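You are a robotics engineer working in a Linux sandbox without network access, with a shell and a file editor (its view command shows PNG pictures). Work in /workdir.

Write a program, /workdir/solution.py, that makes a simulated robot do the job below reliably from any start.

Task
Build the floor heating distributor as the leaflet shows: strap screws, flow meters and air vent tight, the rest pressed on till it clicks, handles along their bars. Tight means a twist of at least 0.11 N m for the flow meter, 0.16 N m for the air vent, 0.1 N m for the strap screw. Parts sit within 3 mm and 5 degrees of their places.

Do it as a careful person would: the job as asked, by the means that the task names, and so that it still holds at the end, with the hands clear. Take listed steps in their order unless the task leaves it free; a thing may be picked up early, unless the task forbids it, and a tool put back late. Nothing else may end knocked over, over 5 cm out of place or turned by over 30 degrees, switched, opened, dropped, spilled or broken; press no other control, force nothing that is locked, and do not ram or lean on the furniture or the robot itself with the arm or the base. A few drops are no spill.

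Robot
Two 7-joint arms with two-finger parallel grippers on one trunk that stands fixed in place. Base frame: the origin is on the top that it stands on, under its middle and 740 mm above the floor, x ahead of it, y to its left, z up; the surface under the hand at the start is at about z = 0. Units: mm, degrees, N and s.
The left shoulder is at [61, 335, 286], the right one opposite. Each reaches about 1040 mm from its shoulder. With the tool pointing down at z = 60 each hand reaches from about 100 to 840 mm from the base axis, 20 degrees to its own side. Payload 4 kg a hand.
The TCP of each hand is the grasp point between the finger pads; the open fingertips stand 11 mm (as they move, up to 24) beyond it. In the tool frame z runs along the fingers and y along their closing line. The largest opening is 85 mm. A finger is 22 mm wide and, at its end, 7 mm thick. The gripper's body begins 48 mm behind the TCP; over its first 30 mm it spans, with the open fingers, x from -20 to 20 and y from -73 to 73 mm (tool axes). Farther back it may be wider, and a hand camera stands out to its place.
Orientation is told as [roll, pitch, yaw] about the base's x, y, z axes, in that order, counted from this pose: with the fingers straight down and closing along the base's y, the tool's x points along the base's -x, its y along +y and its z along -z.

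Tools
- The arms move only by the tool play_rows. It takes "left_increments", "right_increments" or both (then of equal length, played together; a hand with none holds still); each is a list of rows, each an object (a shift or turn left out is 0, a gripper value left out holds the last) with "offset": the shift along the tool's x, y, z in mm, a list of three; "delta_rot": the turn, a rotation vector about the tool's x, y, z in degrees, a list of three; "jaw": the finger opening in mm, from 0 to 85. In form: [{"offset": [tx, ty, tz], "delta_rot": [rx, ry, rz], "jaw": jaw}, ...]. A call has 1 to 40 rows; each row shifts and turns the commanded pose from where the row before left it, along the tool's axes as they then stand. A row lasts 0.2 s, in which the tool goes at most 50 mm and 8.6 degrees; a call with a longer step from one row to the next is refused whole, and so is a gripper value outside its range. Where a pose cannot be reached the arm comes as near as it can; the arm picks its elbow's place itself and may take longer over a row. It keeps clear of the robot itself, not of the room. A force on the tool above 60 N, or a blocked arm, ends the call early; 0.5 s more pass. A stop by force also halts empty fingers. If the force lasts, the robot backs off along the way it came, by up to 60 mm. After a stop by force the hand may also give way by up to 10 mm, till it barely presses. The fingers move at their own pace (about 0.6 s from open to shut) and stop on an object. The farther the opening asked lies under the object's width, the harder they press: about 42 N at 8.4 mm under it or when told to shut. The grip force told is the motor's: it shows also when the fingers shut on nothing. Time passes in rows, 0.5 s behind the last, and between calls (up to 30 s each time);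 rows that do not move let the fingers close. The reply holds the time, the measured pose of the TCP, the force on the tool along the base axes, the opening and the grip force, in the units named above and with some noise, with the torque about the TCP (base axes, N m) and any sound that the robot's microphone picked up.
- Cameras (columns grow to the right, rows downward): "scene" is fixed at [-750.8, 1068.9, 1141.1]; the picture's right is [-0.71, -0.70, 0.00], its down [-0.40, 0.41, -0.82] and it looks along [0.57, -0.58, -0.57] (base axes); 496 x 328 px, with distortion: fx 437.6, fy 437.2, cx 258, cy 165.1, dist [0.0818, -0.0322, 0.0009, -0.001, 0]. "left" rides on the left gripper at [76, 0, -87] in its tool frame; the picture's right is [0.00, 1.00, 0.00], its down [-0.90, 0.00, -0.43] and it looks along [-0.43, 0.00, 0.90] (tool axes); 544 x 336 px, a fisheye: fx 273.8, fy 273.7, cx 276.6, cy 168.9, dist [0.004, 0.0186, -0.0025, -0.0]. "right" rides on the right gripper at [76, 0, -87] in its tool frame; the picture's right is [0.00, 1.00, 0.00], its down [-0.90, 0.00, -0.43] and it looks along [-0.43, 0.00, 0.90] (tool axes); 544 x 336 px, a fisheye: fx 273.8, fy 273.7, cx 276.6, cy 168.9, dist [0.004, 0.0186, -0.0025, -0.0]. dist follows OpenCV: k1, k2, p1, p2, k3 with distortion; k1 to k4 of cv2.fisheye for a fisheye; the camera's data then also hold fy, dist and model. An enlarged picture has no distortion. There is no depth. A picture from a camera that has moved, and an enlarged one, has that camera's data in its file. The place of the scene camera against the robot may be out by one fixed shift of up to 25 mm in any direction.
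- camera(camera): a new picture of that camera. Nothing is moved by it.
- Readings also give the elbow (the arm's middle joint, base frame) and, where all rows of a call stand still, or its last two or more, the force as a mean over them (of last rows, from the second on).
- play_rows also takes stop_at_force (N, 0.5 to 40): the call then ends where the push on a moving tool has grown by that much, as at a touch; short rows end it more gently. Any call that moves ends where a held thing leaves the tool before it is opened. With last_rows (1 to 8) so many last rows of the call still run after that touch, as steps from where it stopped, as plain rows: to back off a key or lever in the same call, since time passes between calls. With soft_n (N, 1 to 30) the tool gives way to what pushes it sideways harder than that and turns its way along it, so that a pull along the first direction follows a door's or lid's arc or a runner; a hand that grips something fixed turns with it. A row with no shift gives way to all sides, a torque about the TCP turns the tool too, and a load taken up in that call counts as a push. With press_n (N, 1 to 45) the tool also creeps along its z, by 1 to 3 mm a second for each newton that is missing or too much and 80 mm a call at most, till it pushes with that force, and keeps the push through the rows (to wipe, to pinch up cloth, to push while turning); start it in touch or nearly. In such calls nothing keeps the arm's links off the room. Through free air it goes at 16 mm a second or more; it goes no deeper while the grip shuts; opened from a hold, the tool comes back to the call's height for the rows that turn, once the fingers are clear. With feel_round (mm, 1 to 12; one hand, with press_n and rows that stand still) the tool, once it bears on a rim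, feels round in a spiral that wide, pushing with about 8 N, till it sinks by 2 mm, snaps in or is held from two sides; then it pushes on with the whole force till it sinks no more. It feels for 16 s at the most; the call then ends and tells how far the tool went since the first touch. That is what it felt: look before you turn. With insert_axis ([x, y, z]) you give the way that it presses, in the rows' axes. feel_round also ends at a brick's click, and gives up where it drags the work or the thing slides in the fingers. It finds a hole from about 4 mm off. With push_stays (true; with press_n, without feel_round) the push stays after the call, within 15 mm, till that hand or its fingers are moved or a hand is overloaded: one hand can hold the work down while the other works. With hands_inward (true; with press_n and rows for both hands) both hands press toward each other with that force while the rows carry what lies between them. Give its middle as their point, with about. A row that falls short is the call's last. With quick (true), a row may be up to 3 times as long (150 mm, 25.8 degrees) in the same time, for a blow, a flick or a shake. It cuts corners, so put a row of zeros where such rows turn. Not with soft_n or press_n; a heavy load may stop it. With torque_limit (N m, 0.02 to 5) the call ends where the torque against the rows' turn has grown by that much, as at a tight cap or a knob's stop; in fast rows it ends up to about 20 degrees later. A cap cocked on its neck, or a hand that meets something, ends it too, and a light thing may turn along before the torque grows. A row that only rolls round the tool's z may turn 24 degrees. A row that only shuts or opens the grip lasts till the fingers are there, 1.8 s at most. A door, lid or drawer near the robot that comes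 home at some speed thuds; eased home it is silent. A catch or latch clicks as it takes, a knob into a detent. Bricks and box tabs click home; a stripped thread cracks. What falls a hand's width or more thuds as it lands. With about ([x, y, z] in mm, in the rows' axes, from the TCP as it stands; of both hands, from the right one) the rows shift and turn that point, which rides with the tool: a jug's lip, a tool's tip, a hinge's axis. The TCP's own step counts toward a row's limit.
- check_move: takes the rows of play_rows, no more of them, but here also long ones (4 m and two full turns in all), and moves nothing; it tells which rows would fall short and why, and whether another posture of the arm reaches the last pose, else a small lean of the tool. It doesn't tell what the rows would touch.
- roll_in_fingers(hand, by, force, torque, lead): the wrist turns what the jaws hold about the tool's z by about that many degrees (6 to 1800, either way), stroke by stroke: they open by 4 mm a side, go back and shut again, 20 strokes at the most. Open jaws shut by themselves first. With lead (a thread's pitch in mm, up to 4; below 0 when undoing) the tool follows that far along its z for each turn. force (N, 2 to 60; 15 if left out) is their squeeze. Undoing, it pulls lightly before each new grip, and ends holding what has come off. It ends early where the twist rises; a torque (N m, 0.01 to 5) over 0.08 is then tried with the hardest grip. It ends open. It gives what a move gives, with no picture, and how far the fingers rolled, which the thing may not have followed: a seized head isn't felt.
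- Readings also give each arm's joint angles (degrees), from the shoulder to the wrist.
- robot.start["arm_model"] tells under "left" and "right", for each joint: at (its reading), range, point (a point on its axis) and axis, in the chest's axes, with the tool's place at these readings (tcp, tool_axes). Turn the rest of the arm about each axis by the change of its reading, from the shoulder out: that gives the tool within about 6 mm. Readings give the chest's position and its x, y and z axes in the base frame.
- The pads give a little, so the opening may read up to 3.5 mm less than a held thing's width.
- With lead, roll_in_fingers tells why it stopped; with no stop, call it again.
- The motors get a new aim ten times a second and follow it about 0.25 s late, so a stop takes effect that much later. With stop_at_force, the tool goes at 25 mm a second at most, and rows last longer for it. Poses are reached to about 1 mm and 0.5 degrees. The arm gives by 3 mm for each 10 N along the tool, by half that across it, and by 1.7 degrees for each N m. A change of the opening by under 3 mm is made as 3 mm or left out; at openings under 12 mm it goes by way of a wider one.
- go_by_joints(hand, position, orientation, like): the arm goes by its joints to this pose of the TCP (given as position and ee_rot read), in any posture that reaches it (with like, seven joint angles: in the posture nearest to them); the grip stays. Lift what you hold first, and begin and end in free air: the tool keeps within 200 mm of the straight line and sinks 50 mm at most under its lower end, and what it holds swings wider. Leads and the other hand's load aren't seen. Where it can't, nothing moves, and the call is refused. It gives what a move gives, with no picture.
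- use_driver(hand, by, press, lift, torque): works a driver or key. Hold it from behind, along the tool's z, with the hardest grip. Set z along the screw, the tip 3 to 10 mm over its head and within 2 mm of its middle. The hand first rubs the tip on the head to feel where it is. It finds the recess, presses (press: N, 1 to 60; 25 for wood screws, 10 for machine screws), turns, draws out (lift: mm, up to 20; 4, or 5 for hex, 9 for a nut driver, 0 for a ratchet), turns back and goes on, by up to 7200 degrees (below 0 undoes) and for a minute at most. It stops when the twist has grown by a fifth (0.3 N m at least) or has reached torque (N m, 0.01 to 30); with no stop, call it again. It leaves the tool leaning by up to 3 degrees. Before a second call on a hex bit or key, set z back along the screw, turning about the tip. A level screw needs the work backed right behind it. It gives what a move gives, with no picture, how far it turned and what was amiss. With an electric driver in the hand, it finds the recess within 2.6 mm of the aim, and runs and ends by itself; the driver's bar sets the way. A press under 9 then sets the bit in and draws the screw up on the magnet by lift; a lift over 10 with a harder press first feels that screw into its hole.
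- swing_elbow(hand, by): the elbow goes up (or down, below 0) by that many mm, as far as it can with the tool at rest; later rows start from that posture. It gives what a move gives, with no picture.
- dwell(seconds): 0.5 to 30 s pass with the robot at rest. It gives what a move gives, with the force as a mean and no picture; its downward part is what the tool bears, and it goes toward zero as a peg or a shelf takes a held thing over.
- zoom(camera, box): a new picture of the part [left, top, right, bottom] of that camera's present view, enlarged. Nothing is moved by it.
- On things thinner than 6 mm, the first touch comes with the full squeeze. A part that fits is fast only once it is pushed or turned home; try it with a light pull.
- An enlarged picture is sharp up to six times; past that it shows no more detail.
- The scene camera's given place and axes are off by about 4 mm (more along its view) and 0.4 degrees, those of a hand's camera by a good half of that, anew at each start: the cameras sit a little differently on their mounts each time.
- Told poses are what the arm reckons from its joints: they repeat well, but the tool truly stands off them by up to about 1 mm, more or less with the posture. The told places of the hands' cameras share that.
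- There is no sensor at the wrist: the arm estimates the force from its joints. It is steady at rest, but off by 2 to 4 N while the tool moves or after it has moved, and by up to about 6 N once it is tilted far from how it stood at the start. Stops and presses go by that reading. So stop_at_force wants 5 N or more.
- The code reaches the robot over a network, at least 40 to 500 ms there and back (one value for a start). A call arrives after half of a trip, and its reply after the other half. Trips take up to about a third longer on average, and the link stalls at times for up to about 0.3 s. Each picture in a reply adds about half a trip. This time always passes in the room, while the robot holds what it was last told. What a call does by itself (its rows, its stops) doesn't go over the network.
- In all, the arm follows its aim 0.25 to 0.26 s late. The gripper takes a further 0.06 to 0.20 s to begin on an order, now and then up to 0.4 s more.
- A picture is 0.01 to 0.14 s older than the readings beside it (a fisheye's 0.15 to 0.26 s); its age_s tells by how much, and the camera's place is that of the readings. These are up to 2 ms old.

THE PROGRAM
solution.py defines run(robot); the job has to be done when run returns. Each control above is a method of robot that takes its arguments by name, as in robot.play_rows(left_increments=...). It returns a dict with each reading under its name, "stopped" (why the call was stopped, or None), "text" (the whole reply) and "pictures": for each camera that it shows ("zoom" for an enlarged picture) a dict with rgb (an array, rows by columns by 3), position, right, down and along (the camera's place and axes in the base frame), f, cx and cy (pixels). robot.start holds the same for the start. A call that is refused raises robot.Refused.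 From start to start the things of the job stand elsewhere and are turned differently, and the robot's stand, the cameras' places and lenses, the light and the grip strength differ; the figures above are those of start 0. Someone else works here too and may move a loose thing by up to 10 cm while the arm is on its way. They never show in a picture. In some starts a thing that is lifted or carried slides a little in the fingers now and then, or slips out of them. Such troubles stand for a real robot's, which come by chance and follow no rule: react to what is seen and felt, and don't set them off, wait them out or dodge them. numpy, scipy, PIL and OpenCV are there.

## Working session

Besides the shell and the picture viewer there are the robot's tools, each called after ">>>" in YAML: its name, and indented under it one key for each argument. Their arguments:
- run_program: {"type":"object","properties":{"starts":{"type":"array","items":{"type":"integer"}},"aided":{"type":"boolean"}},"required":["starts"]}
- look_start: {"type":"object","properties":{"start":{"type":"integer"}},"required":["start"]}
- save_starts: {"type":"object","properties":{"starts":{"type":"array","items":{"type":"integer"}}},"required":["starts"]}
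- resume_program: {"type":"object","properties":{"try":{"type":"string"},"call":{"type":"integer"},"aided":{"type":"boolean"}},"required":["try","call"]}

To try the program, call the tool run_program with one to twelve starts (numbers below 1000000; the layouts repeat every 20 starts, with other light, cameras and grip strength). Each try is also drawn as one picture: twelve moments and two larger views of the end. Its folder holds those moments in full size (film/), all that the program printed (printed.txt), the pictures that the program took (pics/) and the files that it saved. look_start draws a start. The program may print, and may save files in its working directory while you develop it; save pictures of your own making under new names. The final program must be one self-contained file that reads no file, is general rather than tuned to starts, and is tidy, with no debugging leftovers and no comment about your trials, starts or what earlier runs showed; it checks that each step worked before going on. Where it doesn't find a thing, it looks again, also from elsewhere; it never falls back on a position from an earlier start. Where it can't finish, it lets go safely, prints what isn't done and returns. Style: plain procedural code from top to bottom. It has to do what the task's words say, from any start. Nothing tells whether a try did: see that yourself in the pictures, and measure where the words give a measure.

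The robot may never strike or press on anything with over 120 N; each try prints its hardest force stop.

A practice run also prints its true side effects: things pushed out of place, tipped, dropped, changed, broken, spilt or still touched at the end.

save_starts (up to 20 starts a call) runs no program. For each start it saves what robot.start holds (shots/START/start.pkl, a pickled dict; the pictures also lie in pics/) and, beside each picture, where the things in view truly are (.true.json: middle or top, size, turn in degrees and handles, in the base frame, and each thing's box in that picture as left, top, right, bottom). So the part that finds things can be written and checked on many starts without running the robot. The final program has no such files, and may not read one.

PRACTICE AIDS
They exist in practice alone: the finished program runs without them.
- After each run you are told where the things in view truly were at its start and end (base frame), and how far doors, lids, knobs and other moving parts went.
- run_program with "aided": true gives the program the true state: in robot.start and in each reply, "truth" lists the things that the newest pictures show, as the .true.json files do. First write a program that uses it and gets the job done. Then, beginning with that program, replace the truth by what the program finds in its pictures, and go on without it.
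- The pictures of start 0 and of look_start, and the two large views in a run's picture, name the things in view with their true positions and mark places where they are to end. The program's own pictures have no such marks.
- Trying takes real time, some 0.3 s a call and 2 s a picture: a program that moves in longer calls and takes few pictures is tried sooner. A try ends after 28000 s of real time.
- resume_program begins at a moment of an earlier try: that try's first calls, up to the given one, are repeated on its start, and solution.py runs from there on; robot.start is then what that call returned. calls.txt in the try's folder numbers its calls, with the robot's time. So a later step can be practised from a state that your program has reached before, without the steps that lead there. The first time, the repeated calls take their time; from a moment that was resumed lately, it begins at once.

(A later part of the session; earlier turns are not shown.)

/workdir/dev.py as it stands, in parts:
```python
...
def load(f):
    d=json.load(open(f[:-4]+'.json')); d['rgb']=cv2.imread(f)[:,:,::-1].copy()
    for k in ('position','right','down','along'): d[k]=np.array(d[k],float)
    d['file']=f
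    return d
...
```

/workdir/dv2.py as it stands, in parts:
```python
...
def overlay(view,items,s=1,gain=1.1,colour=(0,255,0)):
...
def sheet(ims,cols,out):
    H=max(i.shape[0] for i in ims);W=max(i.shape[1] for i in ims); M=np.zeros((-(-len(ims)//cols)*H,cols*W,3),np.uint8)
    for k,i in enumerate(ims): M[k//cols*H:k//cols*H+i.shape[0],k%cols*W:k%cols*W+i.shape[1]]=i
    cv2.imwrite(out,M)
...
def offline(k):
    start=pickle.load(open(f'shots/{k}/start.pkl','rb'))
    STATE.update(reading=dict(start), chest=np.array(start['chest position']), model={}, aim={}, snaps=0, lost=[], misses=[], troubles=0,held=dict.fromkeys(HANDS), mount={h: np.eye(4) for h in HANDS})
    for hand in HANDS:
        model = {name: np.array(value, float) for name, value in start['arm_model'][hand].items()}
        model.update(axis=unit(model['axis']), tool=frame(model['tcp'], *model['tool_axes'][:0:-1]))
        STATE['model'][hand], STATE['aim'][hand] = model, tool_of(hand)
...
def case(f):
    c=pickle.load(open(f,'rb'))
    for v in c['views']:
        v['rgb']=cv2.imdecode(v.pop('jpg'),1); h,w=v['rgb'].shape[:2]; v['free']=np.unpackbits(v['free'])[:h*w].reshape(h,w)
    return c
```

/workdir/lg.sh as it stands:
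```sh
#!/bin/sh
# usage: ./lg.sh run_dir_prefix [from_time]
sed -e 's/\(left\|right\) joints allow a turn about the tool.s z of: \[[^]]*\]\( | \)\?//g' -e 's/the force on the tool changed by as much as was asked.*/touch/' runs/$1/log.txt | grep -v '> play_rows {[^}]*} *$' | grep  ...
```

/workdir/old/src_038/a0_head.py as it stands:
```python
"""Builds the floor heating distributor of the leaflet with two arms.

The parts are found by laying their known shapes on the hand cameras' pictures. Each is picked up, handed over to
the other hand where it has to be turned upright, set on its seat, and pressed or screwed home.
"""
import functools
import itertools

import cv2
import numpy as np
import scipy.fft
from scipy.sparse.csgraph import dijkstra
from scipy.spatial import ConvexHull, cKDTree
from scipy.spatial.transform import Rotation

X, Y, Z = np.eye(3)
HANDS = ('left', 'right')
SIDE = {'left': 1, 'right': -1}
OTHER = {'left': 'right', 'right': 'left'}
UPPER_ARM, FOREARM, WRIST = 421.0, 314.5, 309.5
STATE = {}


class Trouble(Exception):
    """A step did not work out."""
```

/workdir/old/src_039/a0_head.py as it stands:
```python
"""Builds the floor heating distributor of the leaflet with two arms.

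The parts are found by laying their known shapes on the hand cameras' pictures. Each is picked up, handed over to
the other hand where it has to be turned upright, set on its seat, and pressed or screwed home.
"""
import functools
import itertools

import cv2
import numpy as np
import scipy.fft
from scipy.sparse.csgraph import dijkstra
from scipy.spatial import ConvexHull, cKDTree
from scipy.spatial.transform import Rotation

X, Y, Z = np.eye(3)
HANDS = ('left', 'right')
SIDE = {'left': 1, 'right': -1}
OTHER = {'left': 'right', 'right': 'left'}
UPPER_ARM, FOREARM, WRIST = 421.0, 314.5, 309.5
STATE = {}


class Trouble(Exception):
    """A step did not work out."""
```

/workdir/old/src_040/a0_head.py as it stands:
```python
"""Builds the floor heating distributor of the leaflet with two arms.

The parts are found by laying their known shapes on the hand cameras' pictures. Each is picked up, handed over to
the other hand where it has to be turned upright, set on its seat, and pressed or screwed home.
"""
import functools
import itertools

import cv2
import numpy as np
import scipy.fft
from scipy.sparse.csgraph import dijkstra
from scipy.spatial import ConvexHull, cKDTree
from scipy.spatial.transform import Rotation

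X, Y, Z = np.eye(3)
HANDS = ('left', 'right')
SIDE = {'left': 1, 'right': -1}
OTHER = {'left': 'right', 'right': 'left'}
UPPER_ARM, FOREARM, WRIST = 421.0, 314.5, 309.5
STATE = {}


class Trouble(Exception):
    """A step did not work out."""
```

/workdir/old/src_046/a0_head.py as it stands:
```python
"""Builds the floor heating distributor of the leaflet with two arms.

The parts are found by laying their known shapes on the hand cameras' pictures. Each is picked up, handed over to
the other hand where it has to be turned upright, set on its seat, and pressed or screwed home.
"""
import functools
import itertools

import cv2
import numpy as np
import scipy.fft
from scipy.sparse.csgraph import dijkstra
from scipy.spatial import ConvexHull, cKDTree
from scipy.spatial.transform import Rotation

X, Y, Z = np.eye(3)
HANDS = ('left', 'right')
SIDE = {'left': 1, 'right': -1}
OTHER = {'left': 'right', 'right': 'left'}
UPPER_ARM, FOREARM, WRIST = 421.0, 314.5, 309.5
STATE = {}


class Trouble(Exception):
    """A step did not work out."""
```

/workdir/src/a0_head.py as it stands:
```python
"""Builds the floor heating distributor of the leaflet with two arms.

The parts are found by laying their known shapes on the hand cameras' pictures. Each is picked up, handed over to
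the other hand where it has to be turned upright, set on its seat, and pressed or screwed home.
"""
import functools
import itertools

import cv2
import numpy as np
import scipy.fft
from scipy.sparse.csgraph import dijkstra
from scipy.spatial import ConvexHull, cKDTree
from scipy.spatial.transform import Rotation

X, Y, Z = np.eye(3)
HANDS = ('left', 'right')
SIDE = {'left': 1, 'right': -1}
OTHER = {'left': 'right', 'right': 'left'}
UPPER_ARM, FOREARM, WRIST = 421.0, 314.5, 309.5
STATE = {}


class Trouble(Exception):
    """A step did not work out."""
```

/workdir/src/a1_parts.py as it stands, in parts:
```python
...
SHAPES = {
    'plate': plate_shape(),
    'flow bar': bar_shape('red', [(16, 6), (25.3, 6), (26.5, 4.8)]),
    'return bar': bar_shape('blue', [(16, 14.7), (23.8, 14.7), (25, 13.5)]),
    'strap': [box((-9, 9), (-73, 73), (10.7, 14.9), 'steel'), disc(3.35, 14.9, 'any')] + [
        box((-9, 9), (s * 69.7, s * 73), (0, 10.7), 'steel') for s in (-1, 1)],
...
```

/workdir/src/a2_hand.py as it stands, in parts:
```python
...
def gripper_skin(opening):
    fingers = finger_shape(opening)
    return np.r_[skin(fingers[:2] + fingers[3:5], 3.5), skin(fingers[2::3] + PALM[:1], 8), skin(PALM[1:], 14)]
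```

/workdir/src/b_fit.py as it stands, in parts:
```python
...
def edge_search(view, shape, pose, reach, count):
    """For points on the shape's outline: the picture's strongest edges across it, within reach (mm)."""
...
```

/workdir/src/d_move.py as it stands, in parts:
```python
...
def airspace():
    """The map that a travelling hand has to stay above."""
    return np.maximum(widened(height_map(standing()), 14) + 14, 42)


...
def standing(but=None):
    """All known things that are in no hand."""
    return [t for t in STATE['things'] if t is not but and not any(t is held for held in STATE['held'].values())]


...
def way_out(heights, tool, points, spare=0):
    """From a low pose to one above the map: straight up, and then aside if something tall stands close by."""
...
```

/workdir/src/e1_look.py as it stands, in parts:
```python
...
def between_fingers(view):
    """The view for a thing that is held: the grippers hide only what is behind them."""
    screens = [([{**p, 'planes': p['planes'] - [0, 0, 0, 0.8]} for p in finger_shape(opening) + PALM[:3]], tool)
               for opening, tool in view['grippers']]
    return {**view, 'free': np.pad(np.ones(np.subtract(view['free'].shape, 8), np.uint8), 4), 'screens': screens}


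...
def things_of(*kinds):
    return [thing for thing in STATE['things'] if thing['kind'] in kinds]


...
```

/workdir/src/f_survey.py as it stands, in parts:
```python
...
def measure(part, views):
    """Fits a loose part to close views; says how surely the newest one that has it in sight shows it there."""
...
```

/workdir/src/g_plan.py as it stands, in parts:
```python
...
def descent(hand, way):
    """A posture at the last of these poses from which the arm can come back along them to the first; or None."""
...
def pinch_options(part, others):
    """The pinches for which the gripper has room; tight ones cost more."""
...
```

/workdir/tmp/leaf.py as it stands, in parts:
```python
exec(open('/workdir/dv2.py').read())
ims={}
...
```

View /workdir/tmp/o.png

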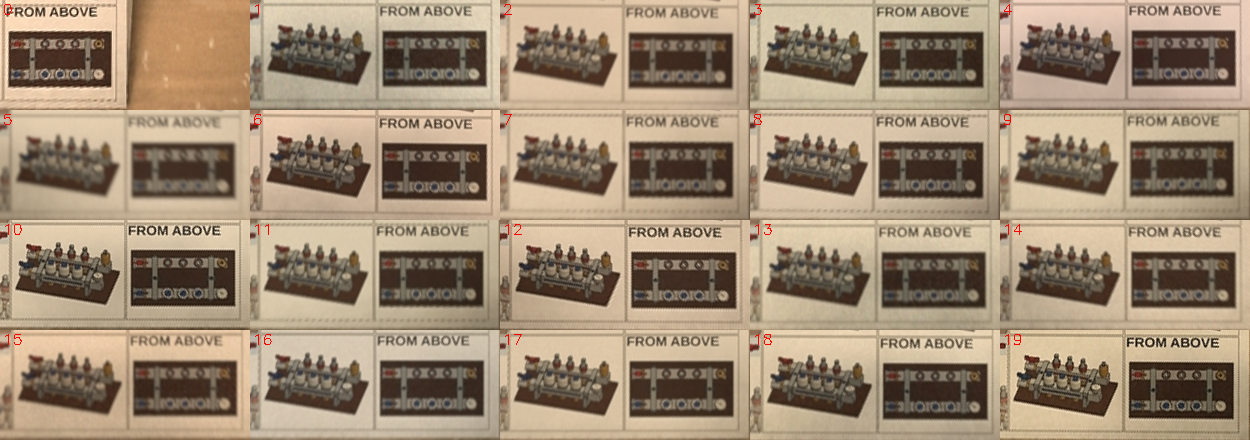

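```bash
cd /workdir; cat > tmp/sc.py <<'E'
exec(open('/workdir/dv2.py').read())
ims=[]
for f in sys.argv[2:]:
    c=case(f); part=c['part']
    for v in c['views']:
        w=between_fingers(v); n=len(edge_search(w,SHAPES[part['kind']],part['pose'],1,400)['points'])
        im=cv2.resize(overlay(v,[(SHAPES[part['kind']],part['pose'])],1,1.3),(390,390)); cv2.putText(im,f.split('start')[1][:12]+' %s n%d'%(v['hand']==c.get('hand'),n),(2,14),0,0.5,(0,255,255)); ims.append(im)
sheet(ims,4,sys.argv[1])
E
python tmp/sc.py tmp/o.png runs/046_start557/c0391_h* runs/046_start557/c0401_s* runs/046_start557/c0453_s* runs/046_start557/c0462_h* runs/046_start557/c0647_s*
```

```text
(no output)
```

View /workdir/tmp/o.png

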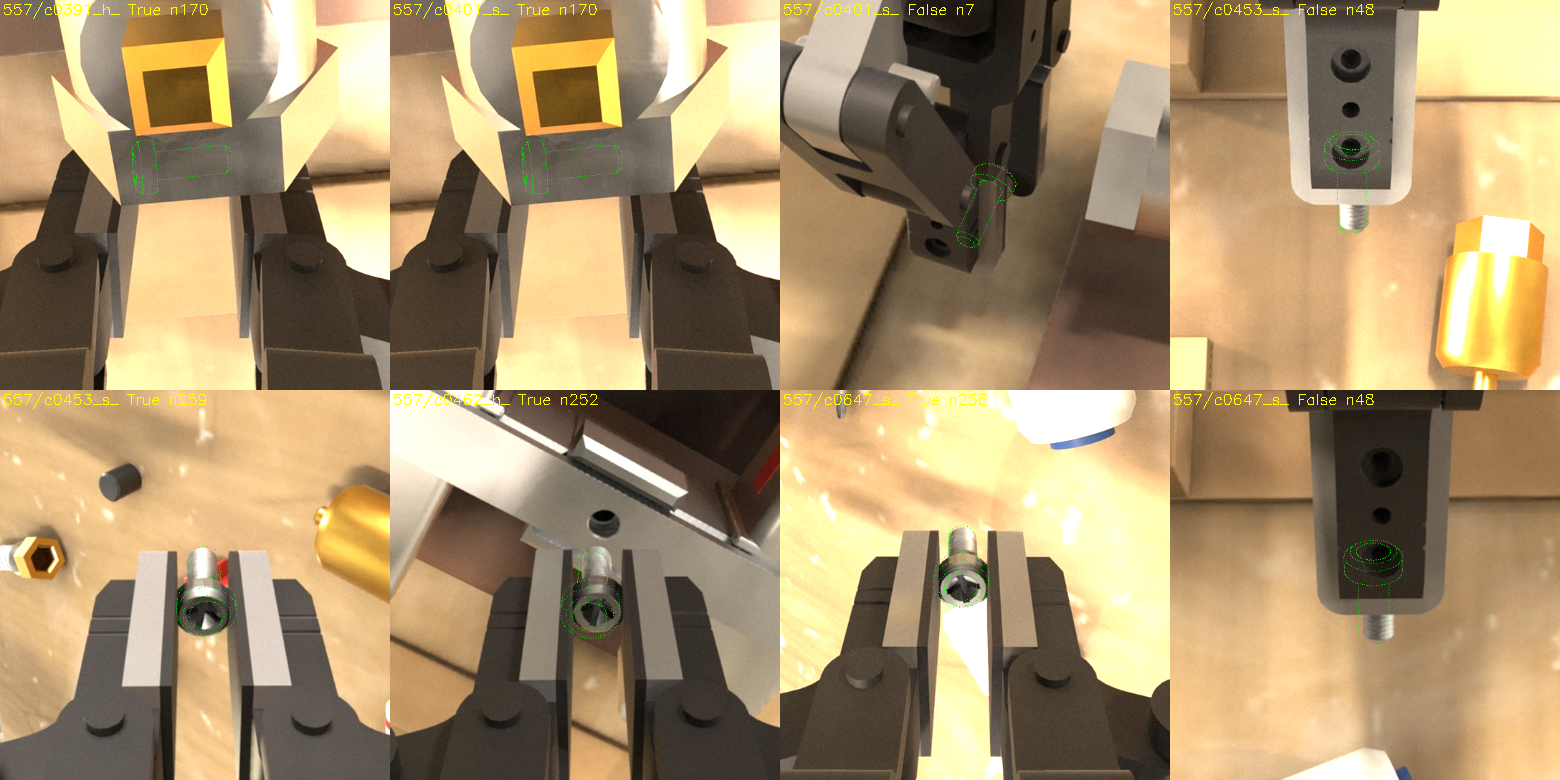

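```bash
cd /workdir; grep -n "^4[6-9][0-9]\b\|^50[0-2]\b" runs/046_start557/calls.txt | cut -c1-150 | sed -n '18,36p'; grep "cal \|gains" runs/046_start557/log.txt | cut -c1-160; ls runs/046_start557/pics | awk -F_ '$1>40 && $1<140' | grep png | tr '\n' ' ' | cut -c1-300; python - <<'E'
exec(open('/workdir/dv2.py').read())
for n in ('c0462_h_screw','c0463_t_strap','c0510_f_screw'):
    c=case(f'runs/046_start557/{n}.pkl')
    for v in c['views']: print(n,[(t['name'],t['centre'],t['yaw'],t['tilt']) for t in (v['truth'] if isinstance(v['truth'],list) else v['truth']['things']) if 'strap' in t['name']])
c=case('runs/046_start557/c0510_f_screw.pkl'); sheet([v['rgb'][...,::-1] for v in c['views']]+[cv2.imread('runs/046_start557/d0463_038_t_screw.jpg')],3,'tmp/o.png')
E
cat runs/039*/log.txt runs/04[06]*/log.txt | grep "down screw\|peck" | awk '/down screw/{if(l)print l; l=$NF; next}{l=l" "$NF}END{print l}' | tr -d ']' | sort -n | awk '{printf "%s | ",$0}'
```

```text
477:477 834.3 s play_rows
478:478 835.4 s play_rows
479:479 836.7 s play_rows
480:480 837.7 s play_rows
481:481 839.1 s play_rows
482:482 840.1 s play_rows
483:483 841.5 s play_rows
484:484 842.5 s play_rows
485:485 844.0 s play_rows
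486:486 845.0 s play_rows
487:487 846.8 s play_rows
488:488 847.8 s play_rows
489:489 849.2 s play_rows
490:490 850.3 s play_rows
491:491 851.1 s play_rows
492:492 852.1 s play_rows
493:493 853.2 s play_rows
494:494 854.5 s play_rows
495:495 855.5 s play_rows
0 #0 gains [1.09, 1.02, 1.0] [1.01, 1.0, 1.0]
92 #47 cal right 8 [-1.35, -1.42, 2.16] [0.09, 0.06, 0.34] 0.59 [319.7, 61.1, 0.0]
208 #125 cal left 8 [1.93, 1.84, -6.23] [-0.12, 0.22, -0.22] 0.6 [318.9, 60.5, 0.0]
044_zoom.png 052_zoom.png 055_zoom.png 060_zoom.png 067_zoom.png 070_zoom.png 071_zoom.png 075_zoom.png 076_zoom.png 079_zoom.png 083_zoom.png 086_zoom.png 087_zoom.png 091_zoom.png 092_zoom.png 097_zoom.png 103_zoom.png 107_zoom.png 108_zoom.png 111_zoom.png 112_zoom.png 115_zoom.png 122_zoom.png 1
c0462_h_screw [('bracket strap', [319.0, 152.0, 73.0], 91.0, 0), ('bracket strap', [321.0, -33.0, 73.0], -90.0, 0), ('strap screw', [320.0, -33.0, 106.0], -168.0, 4)]
c0463_t_strap [('bracket strap', [319.0, 152.0, 73.0], 91.0, 0), ('bracket strap', [321.0, -33.0, 73.0], -90.0, 0), ('strap screw', [320.0, -33.0, 106.0], -168.0, 4)]
c0510_f_screw [('bracket strap', [296.0, 122.0, 82.0], 111.0, 1), ('bracket strap', [319.0, -31.0, 73.0], -90.0, 0), ('strap screw', [1933.0, 138.0, -736.0], -140.0, 79)]
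c0510_f_screw [('bracket strap', [296.0, 122.0, 82.0], 111.0, 1), ('bracket strap', [319.0, -31.0, 73.0], -90.0, 0), ('strap screw', [1933.0, 138.0, -736.0], -140.0, 79)]
-2.6 | -0.2 | -0.2 | -0.1 | 0.4 | 0.4 | 0.5 | 0.5 | 0.6 | 0.6 | 0.6 | 0.6 | 0.6 | 0.6 | 0.7 | 0.7 | 0.8 | 0.8 | 0.8 | 0.8 | 0.8 | 0.9 | 0.9 | 0.9 | 1.0 | 1.0 | 1.0 | 1.1 | 1.2 | 1.2 | 1.2 | 1.2 | 1.3 | 1.4 | 1.6 | 1.7 | 1.7 | 1.8 | 1.9 | 2.1 | 2.3 | 2.4 | 2.4 | 2.7 0.7 | 3.5 2.1 | 4.4 1.2 | 4.7 0.4 | 4.8 2.9 0.5 | 4.9 0.1 | 5.0 1.0 | 5.1 0.5 | 5.2 0.6 | 5.4 0.4 | 5.6 0.8 | 5.7 0.9 | 5.7 0.9 | 5.9 0.9 | 6.0 1.0 | 6.0 1.2 | 6.2 6.2 6.4 6.3 6.2 6.4 1.4 | 6.2 6.3 6.2 6.1 6.2 6.3 6.2 1.7 | 6.3 1.5 | 6.5 1.4 | 14.0 8.4 8.5 8.5 8.8 8.8 8.7 8.7 8.7 8.4 8.5 3.6 2.8 | 14.2 3.6 4.0 3.6 3.6 3.5 3.7 3.7 3.7 3.1 2.6 | 
```

View /workdir/tmp/o.png

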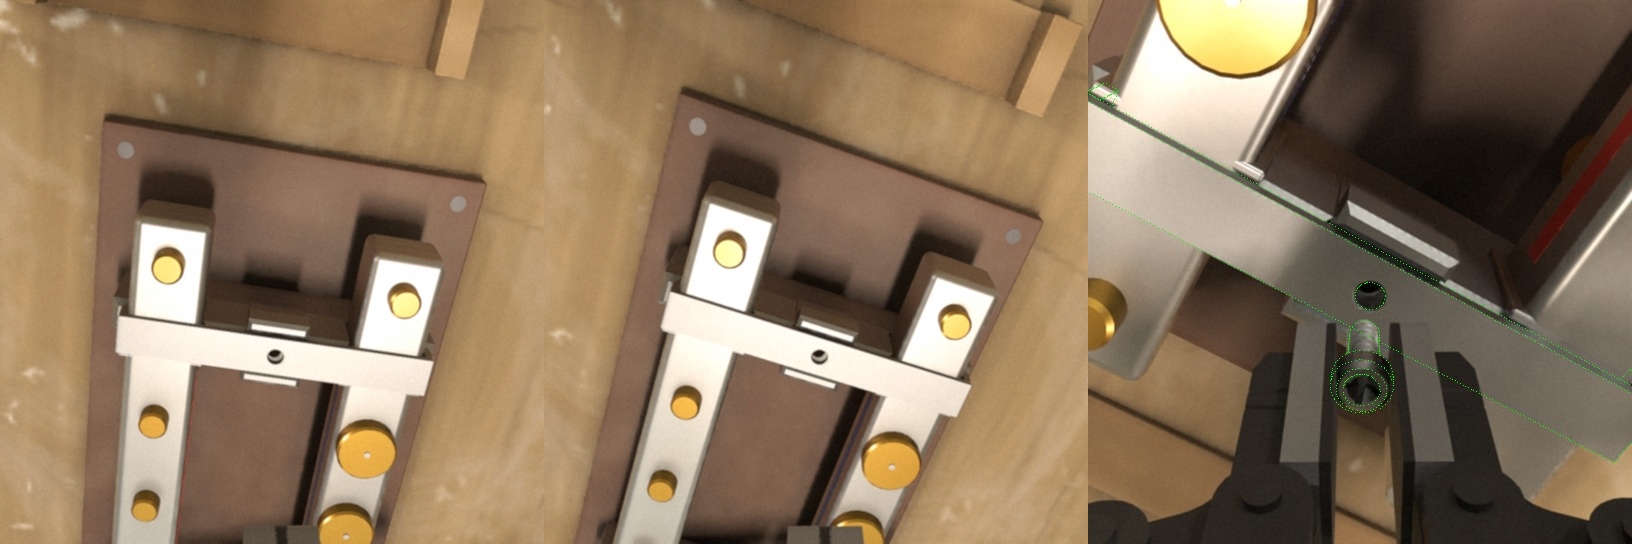

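```bash
cd /workdir; grep -l "down screw .*14.2" runs/0[34]*/log.txt; n=$(grep -n "left the tool" runs/046_start407/log.txt | tail -2 | head -1 | cut -d: -f1); sed -n "$((n-14)),$((n+45))p" runs/046_start407/log.txt | grep -v "flat 0\|touch$" | cut -c1-190 | head -52; echo; W=170 ./lg.sh 046_start416 0 9999 | grep -A22 "screw has moved" | head -30
```

```text
runs/038_start7/log.txt
runs/046_start418/log.txt
2018 #750 done flow meter
2036 #758   measure lock ring [210.2, 22.8, 7.5] 0.92 0.89 ERR [0, 0, 0] tilt 0/0
2036 #758 pick lock ring left [210.0, 23.0, 8.0] cost 1.6 tilt 0 True 0
2042 #762   measure lock ring [209.9, 22.6, 7.5] 0.82 0.71 ERR [0, 0, 0] tilt 0/0
2049 #765   grip left 28.8 of 29
2052 #768   hold lock ring moved 0.8 edges 0.79 w 28.8 [-0.8, 0.1, 0.0][-0.0, 0.1, 0.0] ERR [0, 0, 0] tilt 0/0
2062 #774   hold lock ring moved 0.3 edges 0.82 w 28.5 [0.2, 0.0, 0.0][0.0, -0.4, 0.0] ERR [0, 1, 1] tilt 0/0
2062 #775   host flow meter [0.2, 0.4] 0.57
2068 #777   down lock ring [0.0, -0.2, -0.7]
2075 #781   pushed lock ring [0.2, -0.9, -1.7]
2084 #787     > play_rows {'press_n': 36} heard: snap
2086 #788     > play_rows {} stopped in row 2 (left hand): the held thing left the tool
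2087 #789   top lock ring -0.7 force 36 snapped True
2087 #789 done lock ring
2097 #795   measure lock ring [126.2, -19.8, 7.5] 0.92 0.89 ERR [0, 0, 0] tilt 0/0
2097 #795 pick lock ring left [126.0, -20.0, 8.0] cost 0.1 tilt 0 True 0
2108 #800   measure lock ring [126.1, -19.8, 7.5] 0.89 0.78 ERR [0, 0, 0] tilt 0/0
2117 #803   grip left 28.2 of 29
2120 #806   hold lock ring moved 0.8 edges 0.79 w 28.2 [-1.0, 0.0, 0.4][-0.0, -0.0, -0.0] ERR [0, 0, 1] tilt 0/0
2127 #811   hold lock ring moved 0.1 edges 0.78 w 28.2 [0.0, -0.1, -0.0][0.0, -0.3, -0.0] ERR [0, 1, -1] tilt 0/0
2127 #812   host flow meter [-0.1, 1.0] 0.71
2133 #814   down lock ring [0.1, -0.4, -0.9]
2140 #818   pushed lock ring [0.5, -0.5, -1.4]
2151 #825     > play_rows {'press_n': 36} heard: snap
2153 #826     > play_rows {} stopped in row 2 (left hand): the held thing left the tool
2154 #827   top lock ring -1.0 force 36 snapped True
2154 #827 done lock ring
2161 #832   measure lock ring [547.6, 124.0, 7.5] 0.92 0.88 ERR [0, 0, 0] tilt 0/0
2161 #832 pick lock ring left [548.0, 124.0, 8.0] cost 0.2 tilt 0 True 0
2169 #837   measure lock ring [547.6, 124.3, 7.5] 0.88 0.77 ERR [0, 0, 0] tilt 0/0
2176 #840   grip left 28.2 of 29
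2179 #843   hold lock ring moved 0.7 edges 0.79 w 28.2 [-0.5, -0.1, -0.3][-0.0, -0.0, 0.0] ERR [0, 0, 0] tilt 0/0
2186 #848   hold lock ring moved 0.6 edges 0.78 w 28.2 [0.6, 0.3, -0.1][0.0, -0.3, -0.0] ERR [0, 2, 0] tilt 0/0
2186 #849   host flow meter [-0.1, 0.8] 0.7
2192 #851   down lock ring [-0.1, -0.2, -2.4]
2196 #852     > play_rows {'press_n': 28} heard: snap
2199 #855   pushed lock ring [0.2, 0.1, -3.8]
2208 #862   top lock ring -0.4 force 0 snapped True
2208 #862 done lock ring
2215 #867   measure actuator [152.2, -233.0, 20.0] 0.91 0.84 ERR [0, 0, 0] tilt 90/90
2215 #867 pick actuator left [152.0, -233.0, 20.0] cost 1.2 tilt 0 True 0
2228 #873   measure actuator [152.2, -233.2, 20.0] 0.84 0.68 ERR [0, 0, 0] tilt 90/90
2235 #876   grip left 39.7 of 40
2238 #879   hold actuator moved 1.1 edges 0.77 w 39.7 [0.1, 0.2, -1.3][-0.0, 0.5, 0.0] ERR [0, 0, 0] tilt 90/90
2238 #879 handover actuator [329.0, 198.0, 132.0]
2245 #882 REFUSED [51.0, 29.0, 5.0, 90.0, 41.0, 16.0, -109.0] [16.0, 16.0, 2.0, 105.0, 91.0, -31.0, -83.0] go_by_joints was refused: it found no way there; nothing moved
2266 #895   both actuator [1.2, -0.3, -0.2][-0.0, 1.7, -0.0] 0.8 0.8 2 ERR [0, 0, 2] tilt 44/43
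2273 #898   grip right 40.0 of 40
2277 #903   both actuator [0.1, -0.2, 0.2][-0.0, 0.1, -0.0] 0.85 0.85 2 ERR [0, 0, 1] tilt 44/43
2298 #911   hold actuator moved 0.6 edges 0.86 w 40.0 [0.1, 0.3, 0.5][-0.0, 0.2, 0.0] ERR [-1, 0, 1] tilt 0/0

990 #451 trouble the screw has moved
1018 #463   measure screw [670.4, 340.6, 4.6] 0.06 0.01 
1018 #463 trouble the screw is not where it was
1036 #472   sweep screw 2 [640.0, 288.0, 5.0]0.59
1036 #472 found screw [640.0, 288.0, 5.0] [-1.0, 0.0, 0.2] ERR [0, 2, 1] tilt 79/79
1044 #479   measure screw [640.4, 287.1, 4.6] 0.58 0.65 ERR [0, 1, 1] tilt 79/79
1044 #479 trouble there is no room to take the screw
1055 #486   measure screw [640.5, 287.3, 4.6] 0.63 0.63 ERR [0, 1, 1] tilt 79/79
1055 #486 trouble there is no room to take the screw
1064 #493   measure screw [640.4, 287.2, 4.6] 0.59 0.66 ERR [0, 1, 1] tilt 79/79
1064 #493 trouble there is no room to take the screw
1073 #500   measure screw [640.2, 287.1, 4.6] 0.62 0.61 ERR [0, 1, 1] tilt 79/79
1073 #500 trouble there is no room to take the screw
1083 #507   measure screw [640.3, 287.5, 4.6] 0.6 0.65 ERR [0, 1, 1] tilt 79/79
1083 #507 trouble there is no room to take the screw
1092 #514   measure screw [640.4, 287.5, 4.6] 0.55 0.63 ERR [0, 1, 1] tilt 79/79
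1092 #514 trouble there is no room to take the screw
1103 #522   measure screw [640.4, 287.2, 4.6] 0.62 0.66 ERR [0, 1, 1] tilt 79/79
1103 #522 trouble there is no room to take the screw
1116 #530   measure screw [640.3, 287.2, 4.6] 0.65 0.61 ERR [0, 1, 1] tilt 79/79
1116 #530 trouble there is no room to take the screw
1128 #538   measure screw [640.2, 287.3, 4.6] 0.63 0.66 ERR [0, 1, 1] tilt 79/79
1128 #538 trouble there is no room to take the screw
```

```bash
cd /workdir; W=190 ./lg.sh 046_start407 2395 2520 | head -40; cat > tmp/vw.py <<'E'
exec(open('/workdir/dv2.py').read())
ims=[]
for f in sys.argv[2:]:
    c=case(f)
    for v in c['views']:
        near=[t for t in c['others'] if t['kind'] in('leaflet',)]
        im=cv2.resize(overlay(v,[(SHAPES[t['kind']],t['pose']) for t in near+[c['part']]],1,1.2),(390,390)); cv2.putText(im,f.split('start')[1][:12],(2,14),0,0.5,(0,255,255)); ims.append(im)
sheet(ims,4,sys.argv[1])
E
python tmp/vw.py tmp/o.png runs/046_start416/c0472_f* runs/046_start416/c0479_m* $(ls runs/046_start407/c*_f_act* | tail -1) $(ls runs/046_start407/c*_m_act* | tail -1); grep survey runs/046_start416/log.txt | cut -c1-200
```

```text
2404 #969 STRAY [-8.0, 0.0, -8.0, 0.0, -0.0, -0.0, 1.0] [47.0, -4.0, 0.0, 93.0, 4.0, 90.0, 95.0]
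2447 #1004   sweep actuator 16 [701.0, -118.0, 20.0]0.56 [695.0, -237.0, 20.0]0.48
2447 #1004 found actuator [701.0, -118.0, 20.0] [-1.0, 0.0, 0.0] 
2458 #1011   measure actuator [216.1, -541.5, 20.0] 0.88 0.74 ERR [0, -1, 0] tilt 90/90
2458 #1011 pick actuator right [216.0, -542.0, 20.0] cost 1.2 tilt 0 True 0
2472 #1017   measure actuator [216.1, -541.5, 20.0] 0.21 0.47 
2472 #1017 trouble the actuator has moved
2508 #1030   measure actuator [214.6, -539.6, 20.0] 0.05 0.01 
2508 #1030 trouble the actuator is not where it was
280 #185 survey plate[320,62,40]0.62 leaflet[604,60,133]0.00 cradle[356,-174,14]0.00 cradle[357,302,14]0.00 flowbar[345,297,41]0.68 driver[463,-423,14]0.64 returnbar[347,-173,41]0.61 strap[480,186,7]0
```

View /workdir/tmp/o.png

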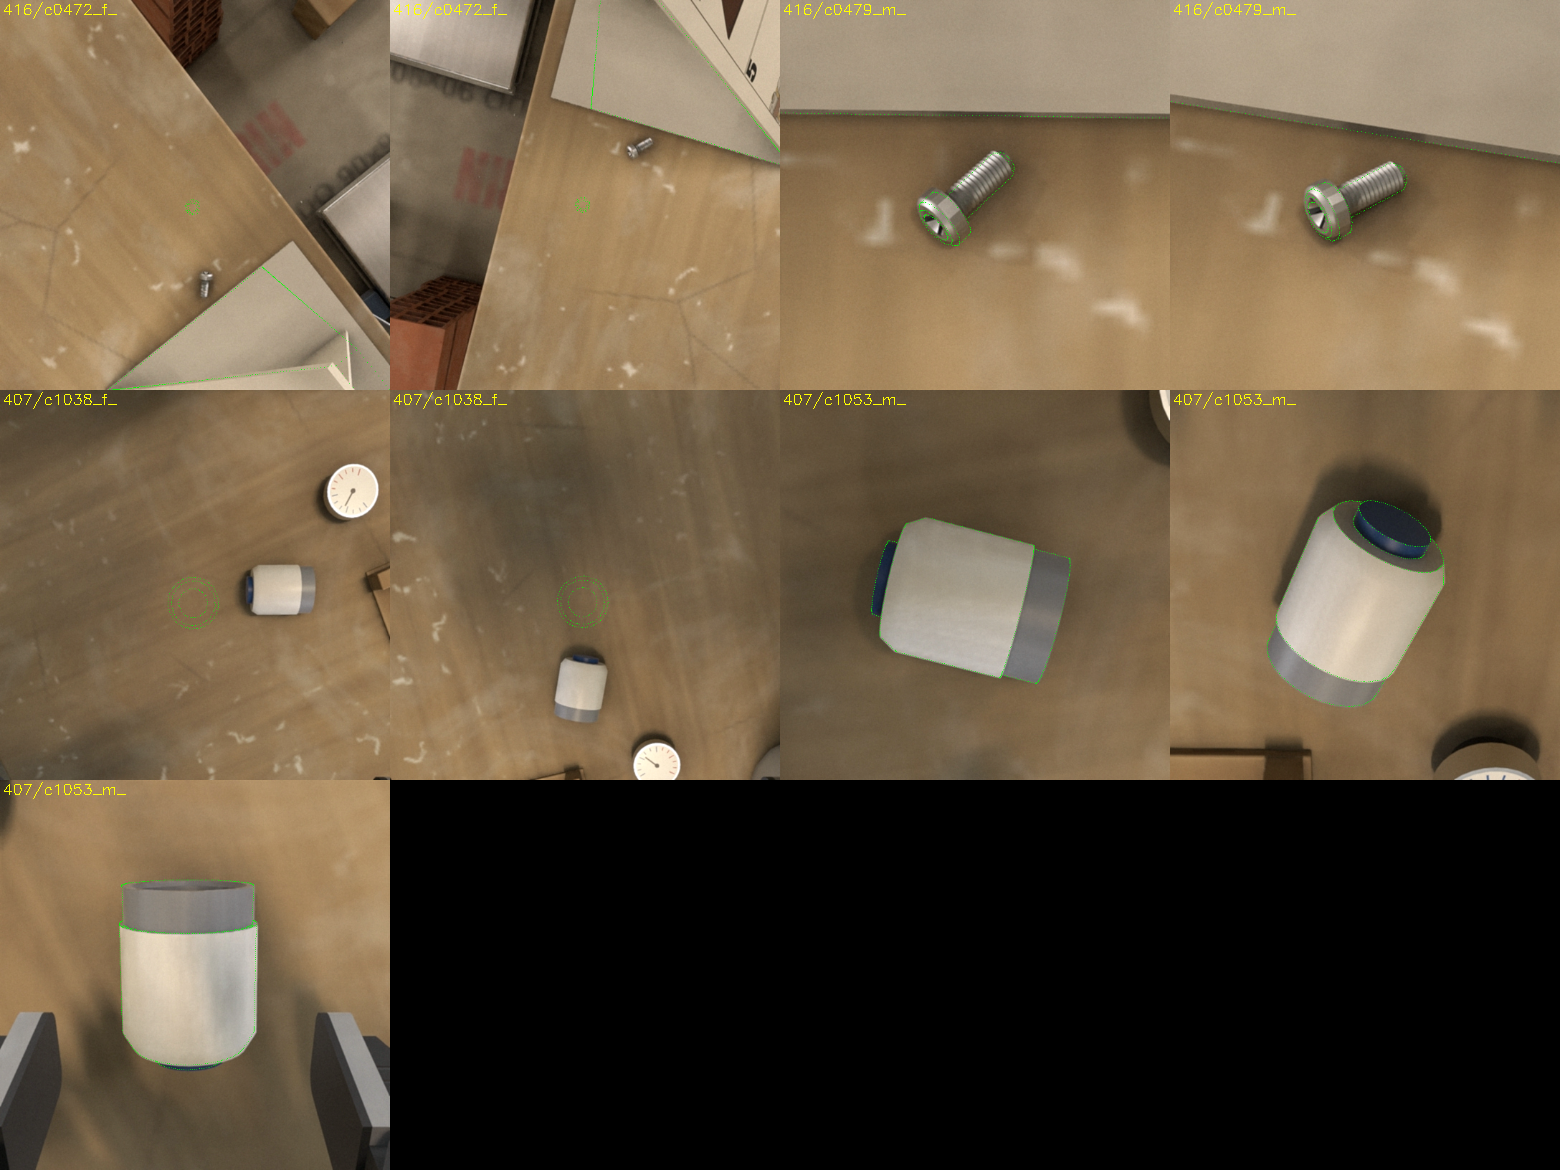

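```bash
cd /workdir; W=200 ./lg.sh 046_start407 2298 2400 | head -24; cat > tmp/room.py <<'E'
exec(open('/workdir/dv2.py').read())
offline(16)
c=case('runs/046_start416/c0479_m_screw.pkl'); part=c['part']; STATE['things']=c['others']+[part]; measure(part,c['views'])
print(things_of('leaflet')[0]['pose'][:3,3])
ops=list(pinch_options(part,standing(but=part))); print(len(ops)); H=airspace()
for o in ops[:20]:
    ways=[way_out(H,o['tool'],gripper_skin(o['opening']),s) for s in (0,40)]
    print(o['number'],round(o['cost'],1),o['tool'][:3,2].round(2),o['tool'][:3,0].round(2),[(w[-1]-w[0])[:3,3].round().tolist() for w in ways],[descent('left',w) is not None for w in ways])
E
python tmp/room.py
```

```text
2298 #911   hold actuator moved 0.6 edges 0.86 w 40.0 [0.1, 0.3, 0.5][-0.0, 0.2, 0.0] ERR [-1, 0, 1] tilt 0/0
2298 #912   host return bar [-0.2, 0.1] 0.6
2302 #914   down actuator [0.2, 0.4, 1.3]
2308 #917   pushed actuator [0.7, 0.8, 1.2]
2318 #923     > play_rows {'press_n': 36} heard: snap
2322 #926   top actuator -0.1 force 36 snapped True
2322 #926 done actuator
2327 #928 STRAY [12.0, -0.0, 11.0, 0.0, 0.0, -0.0, -0.0] [-0.0, -2.0, 0.0, 98.0, 0.0, 83.0, 0.0]
2330 #929 STRAY [37.0, -1.0, 38.0, 1.0, -1.0, -0.0, 1.0] [-36.0, 1.0, -18.0, 120.0, 4.0, 52.0, -3.0]
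2335 #933   measure actuator [325.6, -532.0, 20.0] 0.08 0.02 
2335 #933 trouble the actuator is not where it was
2343 #935 STRAY [-12.0, 0.0, -12.0, -1.0, 0.0, 0.0, -0.0] [-61.0, 1.0, 0.0, 101.0, -16.0, 80.0, 97.0]
2361 #943   sweep actuator 2
  flat 0.64 propped 0.66 [ 0.1 -0.2 -0.5] 0.7
  measure screw [640.4 287.1   4.6] 0.58 0.64 
[524.43227131  60.01357492   0.        ]
0
```

```bash
cd /workdir; W=200 ./lg.sh 046_start407 200 560 | grep -v "survey" | head -40; python - <<'E'
exec(open('/workdir/dv2.py').read())
last=None
for f in sorted(glob.glob('runs/046_start407/c*.pkl')):
    c=pickle.load(open(f,'rb'))
    for v in c['views']:
        tr=v['truth'] if isinstance(v['truth'],list) else v['truth']['things']
        a=[t['centre'] for t in tr if 'actuator' in t['name'] and t['centre'][1]<-500 and abs(t['centre'][0]-216)>5]
        if a and a!=last: print(f,a); last=a
E
```

```text
232 #140 cal left 8 [1.32, 2.4, -2.55] [0.13, -0.08, 0.07] 0.59 [320.4, -139.5, 0.0]
316 #191   measure flow bar [345.5, 96.6, 41.1] 0.75 0.61 ERR [0, 2, -1] tilt 0/0
316 #191 pick flow bar left [345.0, 97.0, 41.0] cost 0.1 tilt 0 True 0
321 #195   measure flow bar [345.4, 96.6, 41.1] 0.53 0.46 ERR [0, 2, -1] tilt 0/0
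327 #198   height flow bar 0.8
334 #201   grip left 33.9 of 34
337 #204   hold flow bar moved 2.5 edges 0.42 w 33.9 [1.3, 0.4, -1.2][-0.0, 0.1, 0.0] ERR [-1, 0, 0] tilt 0/0
346 #210   hold flow bar moved 2.4 edges 0.48 w 33.9 [1.8, -0.1, -0.7][0.0, 1.0, -0.0] ERR [0, 1, 0] tilt 0/0
346 #212   host plate [-0.5, -0.5] 0.57
353 #214   down flow bar [0.0, 0.3, -1.3]
368 #225   top flow bar -0.5 force 36 snapped False
368 #225 done flow bar
381 #232   measure return bar [459.0, -413.0, 36.1] 0.8 0.71 ERR [0, 0, 0] tilt 0/0
381 #232 pick return bar right [459.0, -413.0, 36.0] cost 0.1 tilt 0 True 1
386 #236   measure return bar [458.9, -413.2, 36.1] 0.77 0.64 ERR [0, 0, 0] tilt 0/0
392 #239   height return bar 0.5
400 #242   grip right 33.9 of 34
402 #245   hold return bar moved 1.9 edges 0.55 w 33.9 [-0.5, 0.9, -1.2][-0.0, -0.5, 0.0] ERR [0, 0, 0] tilt 0/0
405 #247     > go_by_joints {'hand': 'right', 'position': [494.24774476636173, -407.9254762067429, 166.27840225969945], 'orientation': [0.1219240992745516, -0.025166990891192214, -170.30905004976367]}
405 #247 trouble the right hand was stopped (right hand): the held thing left the tool; the commanded pose is now the measured one
410 #249     > go_by_joints {'hand': 'right', 'position': [470.051556953422, -443.2921341725189, 247.91249469072142], 'orientation': [-4.07567859196499, 5.509129728034972, -148.29071887385226]} heard:
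420 #256   sweep return bar 2 [490.0, -476.0, 20.0]0.69
420 #256 found return bar [490.0, -476.0, 20.0] [0.0, -1.0, 0.0] ERR [1, 0, 0] tilt 90/90
437 #265   measure return bar [489.9, -475.8, 20.0] 0.73 0.58 ERR [1, 0, 0] tilt 90/90
437 #265 pick return bar right [490.0, -476.0, 20.0] cost 0.3 tilt 0 True 2
450 #271   measure return bar [489.9, -475.8, 20.0] 0.57 0.54 ERR [1, 0, 0] tilt 90/90
457 #274   grip right 64.6 of 64.2
460 #277   hold return bar moved 0.8 edges 0.52 w 64.6 [0.2, -0.0, -1.1][-0.0, 0.3, -0.0] ERR [0, 0, 0] tilt 90/90
460 #277 handover return bar [412.0, 195.0, 128.0]
489 #290   both return bar [0.7, -0.5, -0.6][0.0, -0.5, 0.0] 0.52 0.52 2 ERR [-1, -1, 1] tilt 45/45
496 #293   grip left 33.9 of 34
500 #298   both return bar [0.4, -0.9, -0.3][-0.0, 0.0, -0.0] 0.55 0.55 2 ERR [-1, -1, 1] tilt 45/45
523 #307   hold return bar moved 1.7 edges 0.61 w 33.9 [-0.6, 0.8, -0.3][0.0, 0.0, 0.0] ERR [-2, 1, 2] tilt 0/0
523 #309   host plate [0.6, -0.0] 0.68
529 #311   down return bar [0.0, 0.6, 0.9]
544 #321   top return bar -0.1 force 36 snapped False
544 #321 done return bar
runs/046_start407/c0191_m_flow_bar.pkl [[325.0, -531.0, 20.0]]
runs/046_start407/c0256_f_return_bar.pkl [[260.0, -1103.0, -720.0]]Traceback (most recent call last):
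  File "<stdin>", line 5, in <module>
TypeError: list indices must be integers or slices, not str
```

```bash
cd /workdir; W=165 ./lg.sh 046_start414 440 1010 | grep -v "STRAY\|REFUSED" | head -64
```

```text
452 #267   hold flow bar moved 1.9 edges 0.45 w 33.9 [-1.5, 0.0, 0.7][-0.0, -0.6, 0.0] ERR [0, 1, 1] tilt 0/0
452 #269   host plate [-0.3, -0.0] 0.63
456 #271   down flow bar [-0.2, 0.2, 31.9]
460 #272     > play_rows {'press_n': 10, 'feel_round': 4} the left tool went since the first touch: [0.5, 0.3, -29.6] | stopped in row 4 (left hand): it sank and bea
460 #273   felt flow bar [0.4, 0.5, 0.8]
475 #284   top flow bar -0.2 force 36 snapped False
475 #284 done flow bar
489 #291   measure strap [461.4, -246.2, 7.5] 0.96 0.96 ERR [0, 1, -1] tilt 0/0
489 #291 pick strap right [461.0, -246.0, 7.0] cost 0.1 tilt 0 True 0
495 #295   measure strap [461.3, -246.3, 7.5] 0.9 0.88 ERR [0, 1, -1] tilt 0/0
501 #298   height strap -0.1
507 #301   grip right 18.0 of 18
510 #304   hold strap moved 1.5 edges 0.71 w 18.0 [-0.5, -0.3, 0.3][-0.0, 1.3, -0.0] ERR [0, 1, 0] tilt 0/0
519 #309   hold strap moved 0.9 edges 0.61 w 18.0 [-0.3, 0.0, 0.2][0.0, 0.7, -0.0] ERR [0, 0, 0] tilt 0/0
519 #310   host plate [0.9, 0.4] 0.7
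526 #313   hook -2.6 [3.4, 0.0, 0.6] [-1.7, -67.1, 1.9]
529 #315   down strap [-0.3, -0.1, 0.3]
542 #324   top strap -0.2 force 36 snapped False
542 #324 done strap
547 #328   measure strap [480.0, -47.0, 7.5] 0.95 0.95 ERR [0, 1, -1] tilt 0/0
547 #328 pick strap right [480.0, -47.0, 7.0] cost 0.1 tilt 0 True 0
552 #332   measure strap [480.0, -47.0, 7.5] 0.39 0.44 
560 #335   height strap -13.2
560 #335 trouble the strap was not felt
579 #345   measure strap [479.3, -44.7, 7.5] 0.41 0.4 
579 #345 pick strap left [479.0, -45.0, 7.0] cost 0.2 tilt 0 True 0
596 #352   measure strap [479.2, -44.8, 7.5] 0.53 0.42 
603 #355   height strap -13.7
603 #355 trouble the strap was not felt
639 #370   measure strap [479.2, -44.1, 7.5] 0.51 0.4 
639 #370 pick strap right [479.0, -44.0, 7.0] cost 2.2 tilt 0 True 1
652 #376   measure strap [479.2, -44.2, 7.5] 0.39 0.41 
658 #379   height strap 0.0
664 #382   grip right 18.0 of 18
666 #385   hold strap moved 1.3 edges 0.29 w 18.0 [-0.9, -0.4, -0.7][-0.0, 0.9, -0.0] 
679 #391   both strap [-0.9, -0.5, -0.6][0.0, 0.9, -0.0] 0.21 0.21 2 
696 #398 trouble the strap has slipped
723 #411   measure strap [477.9, -44.6, 7.5] 0.51 0.41 
723 #411 pick strap left [478.0, -45.0, 7.0] cost 2.3 tilt 0 True 0
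736 #417   measure strap [478.0, -44.7, 7.5] 0.38 0.39 
744 #420   height strap -13.6
744 #420 trouble the strap was not felt
772 #433   measure strap [478.0, -44.4, 7.5] 0.41 0.4 
772 #433 pick strap left [478.0, -44.0, 7.0] cost 4.6 tilt 0 True 1
783 #438   measure strap [478.0, -44.4, 7.5] 0.51 0.4 
789 #441   height strap 0.1
794 #444   grip left 18.0 of 18
797 #447   hold strap moved 0.8 edges 0.30 w 18.0 [0.9, 0.3, -1.3][-0.0, -0.0, 0.0] 
797 #447   both strap [0.1, 0.3, -0.7][-0.0, 0.9, -0.0] 0.31 0.31 1 
812 #452   hold strap moved 1.0 edges 0.19 w 18.0 [-0.0, -0.6, 0.5][-0.0, -0.0, 0.0] 
826 #458   both strap [9.8, -0.6, 0.2][0.0, -1.0, 0.0] 0.28 0.22 2 
839 #462 trouble the strap has slid in the fingers
842 #464 aside strap [160.0, -88.0, 33.0]
870 #478   measure strap [160.3, -60.7, 7.5] 0.39 0.34 
870 #478 pick strap left [160.0, -61.0, 7.0] cost 4.0 tilt 0 True 0
880 #483   measure strap [160.4, -60.8, 7.5] 0.5 0.37 
888 #486   height strap -13.2
888 #486 trouble the strap was not felt
888 #486 trouble the strap could not be taken
927 #501   sweep strap 2 [160.0, -130.0, 7.0]0.93
927 #501 found strap [160.0, -130.0, 7.0] [0.0, 0.0, 1.0] ERR [-1, 1, -1] tilt 0/0
963 #516   measure strap [160.4, -130.4, 7.5] 0.86 0.9 ERR [-1, 1, -1] tilt 0/0
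963 #516 pick strap left [160.0, -130.0, 7.0] cost 0.0 tilt 0 True 0
972 #521   measure strap [160.3, -130.2, 7.5] 0.91 0.89 ERR [-1, 1, -1] tilt 0/0
```

```bash
cd /workdir; W=165 ./lg.sh 046_start418 640 1700 | grep -v "STRAY\|REFUSED\|roll\|peck" | head -50
```

```text
643 #336   hook -2.2 [4.7, 0.4, -2.0] [2.0, -67.5, 2.3]
647 #338   down strap [0.3, 1.2, 4.1]
664 #339     > play_rows {'press_n': 10, 'feel_round': 2} the right tool went since the first touch: [0.1, 0.0, -1.1]
665 #340   felt strap [0.3, 0.4, 2.9]
681 #348   both strap [0.2, 0.2, -2.8][-0.0, -4.5, 0.0] 0.6 0.6 2 ERR [-1, 1, 0] tilt 4/5
694 #351 trouble the strap did not go onto its seat
697 #353 aside strap [160.0, -86.0, 34.0]
743 #372   measure strap [159.6, -61.0, 7.5] 0.91 0.87 ERR [1, 0, -1] tilt 0/0
743 #372 pick strap left [160.0, -61.0, 7.0] cost 0.0 tilt 0 True 0
758 #378   measure strap [159.5, -60.9, 7.5] 0.87 0.81 ERR [1, 0, -1] tilt 0/0
766 #381   height strap 0.0
773 #385   grip left 17.9 of 18
776 #388   hold strap moved 2.4 edges 0.73 w 17.9 [-1.2, 0.4, -0.6][0.0, 0.9, 0.0] ERR [0, -1, 0] tilt 0/0
786 #393   hold strap moved 0.7 edges 0.58 w 17.9 [0.1, -0.5, 0.4][-0.0, 0.4, -0.0] ERR [-1, 0, 0] tilt 0/0
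786 #394   host plate [0.1, -0.7] 0.69
794 #397   hook -2.7 [5.8, 1.0, 0.1] [1.5, -67.0, 2.4]
798 #399   down strap [-0.5, -0.1, 1.2]
815 #400     > play_rows {'press_n': 10, 'feel_round': 2} the left tool went since the first touch: [-0.4, -0.2, -0.1]
816 #401   felt strap [-0.7, 0.8, 0.9]
833 #411   top strap -0.1 force 36 snapped False
833 #411 done strap
851 #419   measure screw [129.3, 155.9, 4.6] 0.61 0.52 
851 #419 pick screw right [129.0, 156.0, 5.0] cost 0.3 tilt 0 True 1
857 #423   measure screw [129.6, 155.9, 4.6] 0.49 0.59 
865 #426   grip right 0.0 of 5
866 #427 trouble the fingers shut to 0 mm on the screw
885 #436   measure screw [128.7, 153.2, 4.6] 0.05 0.01 
885 #436 trouble the screw is not where it was
930 #451   sweep screw 2 [157.0, 219.0, 5.0]0.64
930 #451 found screw [157.0, 219.0, 5.0] [-1.0, 0.0, 0.2] 
974 #467   measure screw [157.2, 219.3, 4.6] 0.6 0.53 
974 #467 pick screw right [157.0, 219.0, 5.0] cost 0.3 tilt 0 True 1
985 #472   measure screw [157.1, 219.4, 4.6] 0.47 0.57 
994 #475   grip right 4.5 of 5
997 #478   hold screw moved 0.3 edges 0.67 w 4.8 [0.3, -0.1, -0.9][0.0, 0.4, -0.0] 
997 #478 handover screw [330.0, 281.0, 126.0]
1019 #488   both screw [0.4, 0.2, -0.4][0.0, -0.1, 0.0] 0.67 0.67 2 
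1026 #491   grip left 10.9 of 10.5
1030 #496   both screw [2.2, -0.2, -2.0][-0.2, -0.3, -0.0] 0.68 0.57 1 
1052 #504   hold screw moved 1.2 edges 0.56 w 10.9 [-0.9, 0.5, -0.3][0.0, -0.1, -0.0] 
1052 #505   host strap [-1.1, -0.3] 0.71
1056 #507   down screw [0.5, 0.1, 14.2]
1091 #531   floor -0.3
1334 #554   top screw 0.4 force 0 snapped False
1334 #554 done screw
1356 #562   measure screw [134.2, 408.3, 4.6] 0.57 0.38 ERR [0, 0, 1] tilt 79/79
1356 #562 pick screw left [134.0, 408.0, 5.0] cost 4.3 tilt 42 False 0
1372 #569   measure screw [134.0, 408.1, 4.6] 0.64 0.48 ERR [0, 0, 1] tilt 79/79
1379 #572   grip left 10.9 of 10.5
1382 #575   hold screw moved 0.6 edges 0.83 w 10.9 [-0.0, 0.1, -0.9][0.0, 0.0, 0.0] ERR [0, 0, 0] tilt 79/79
```

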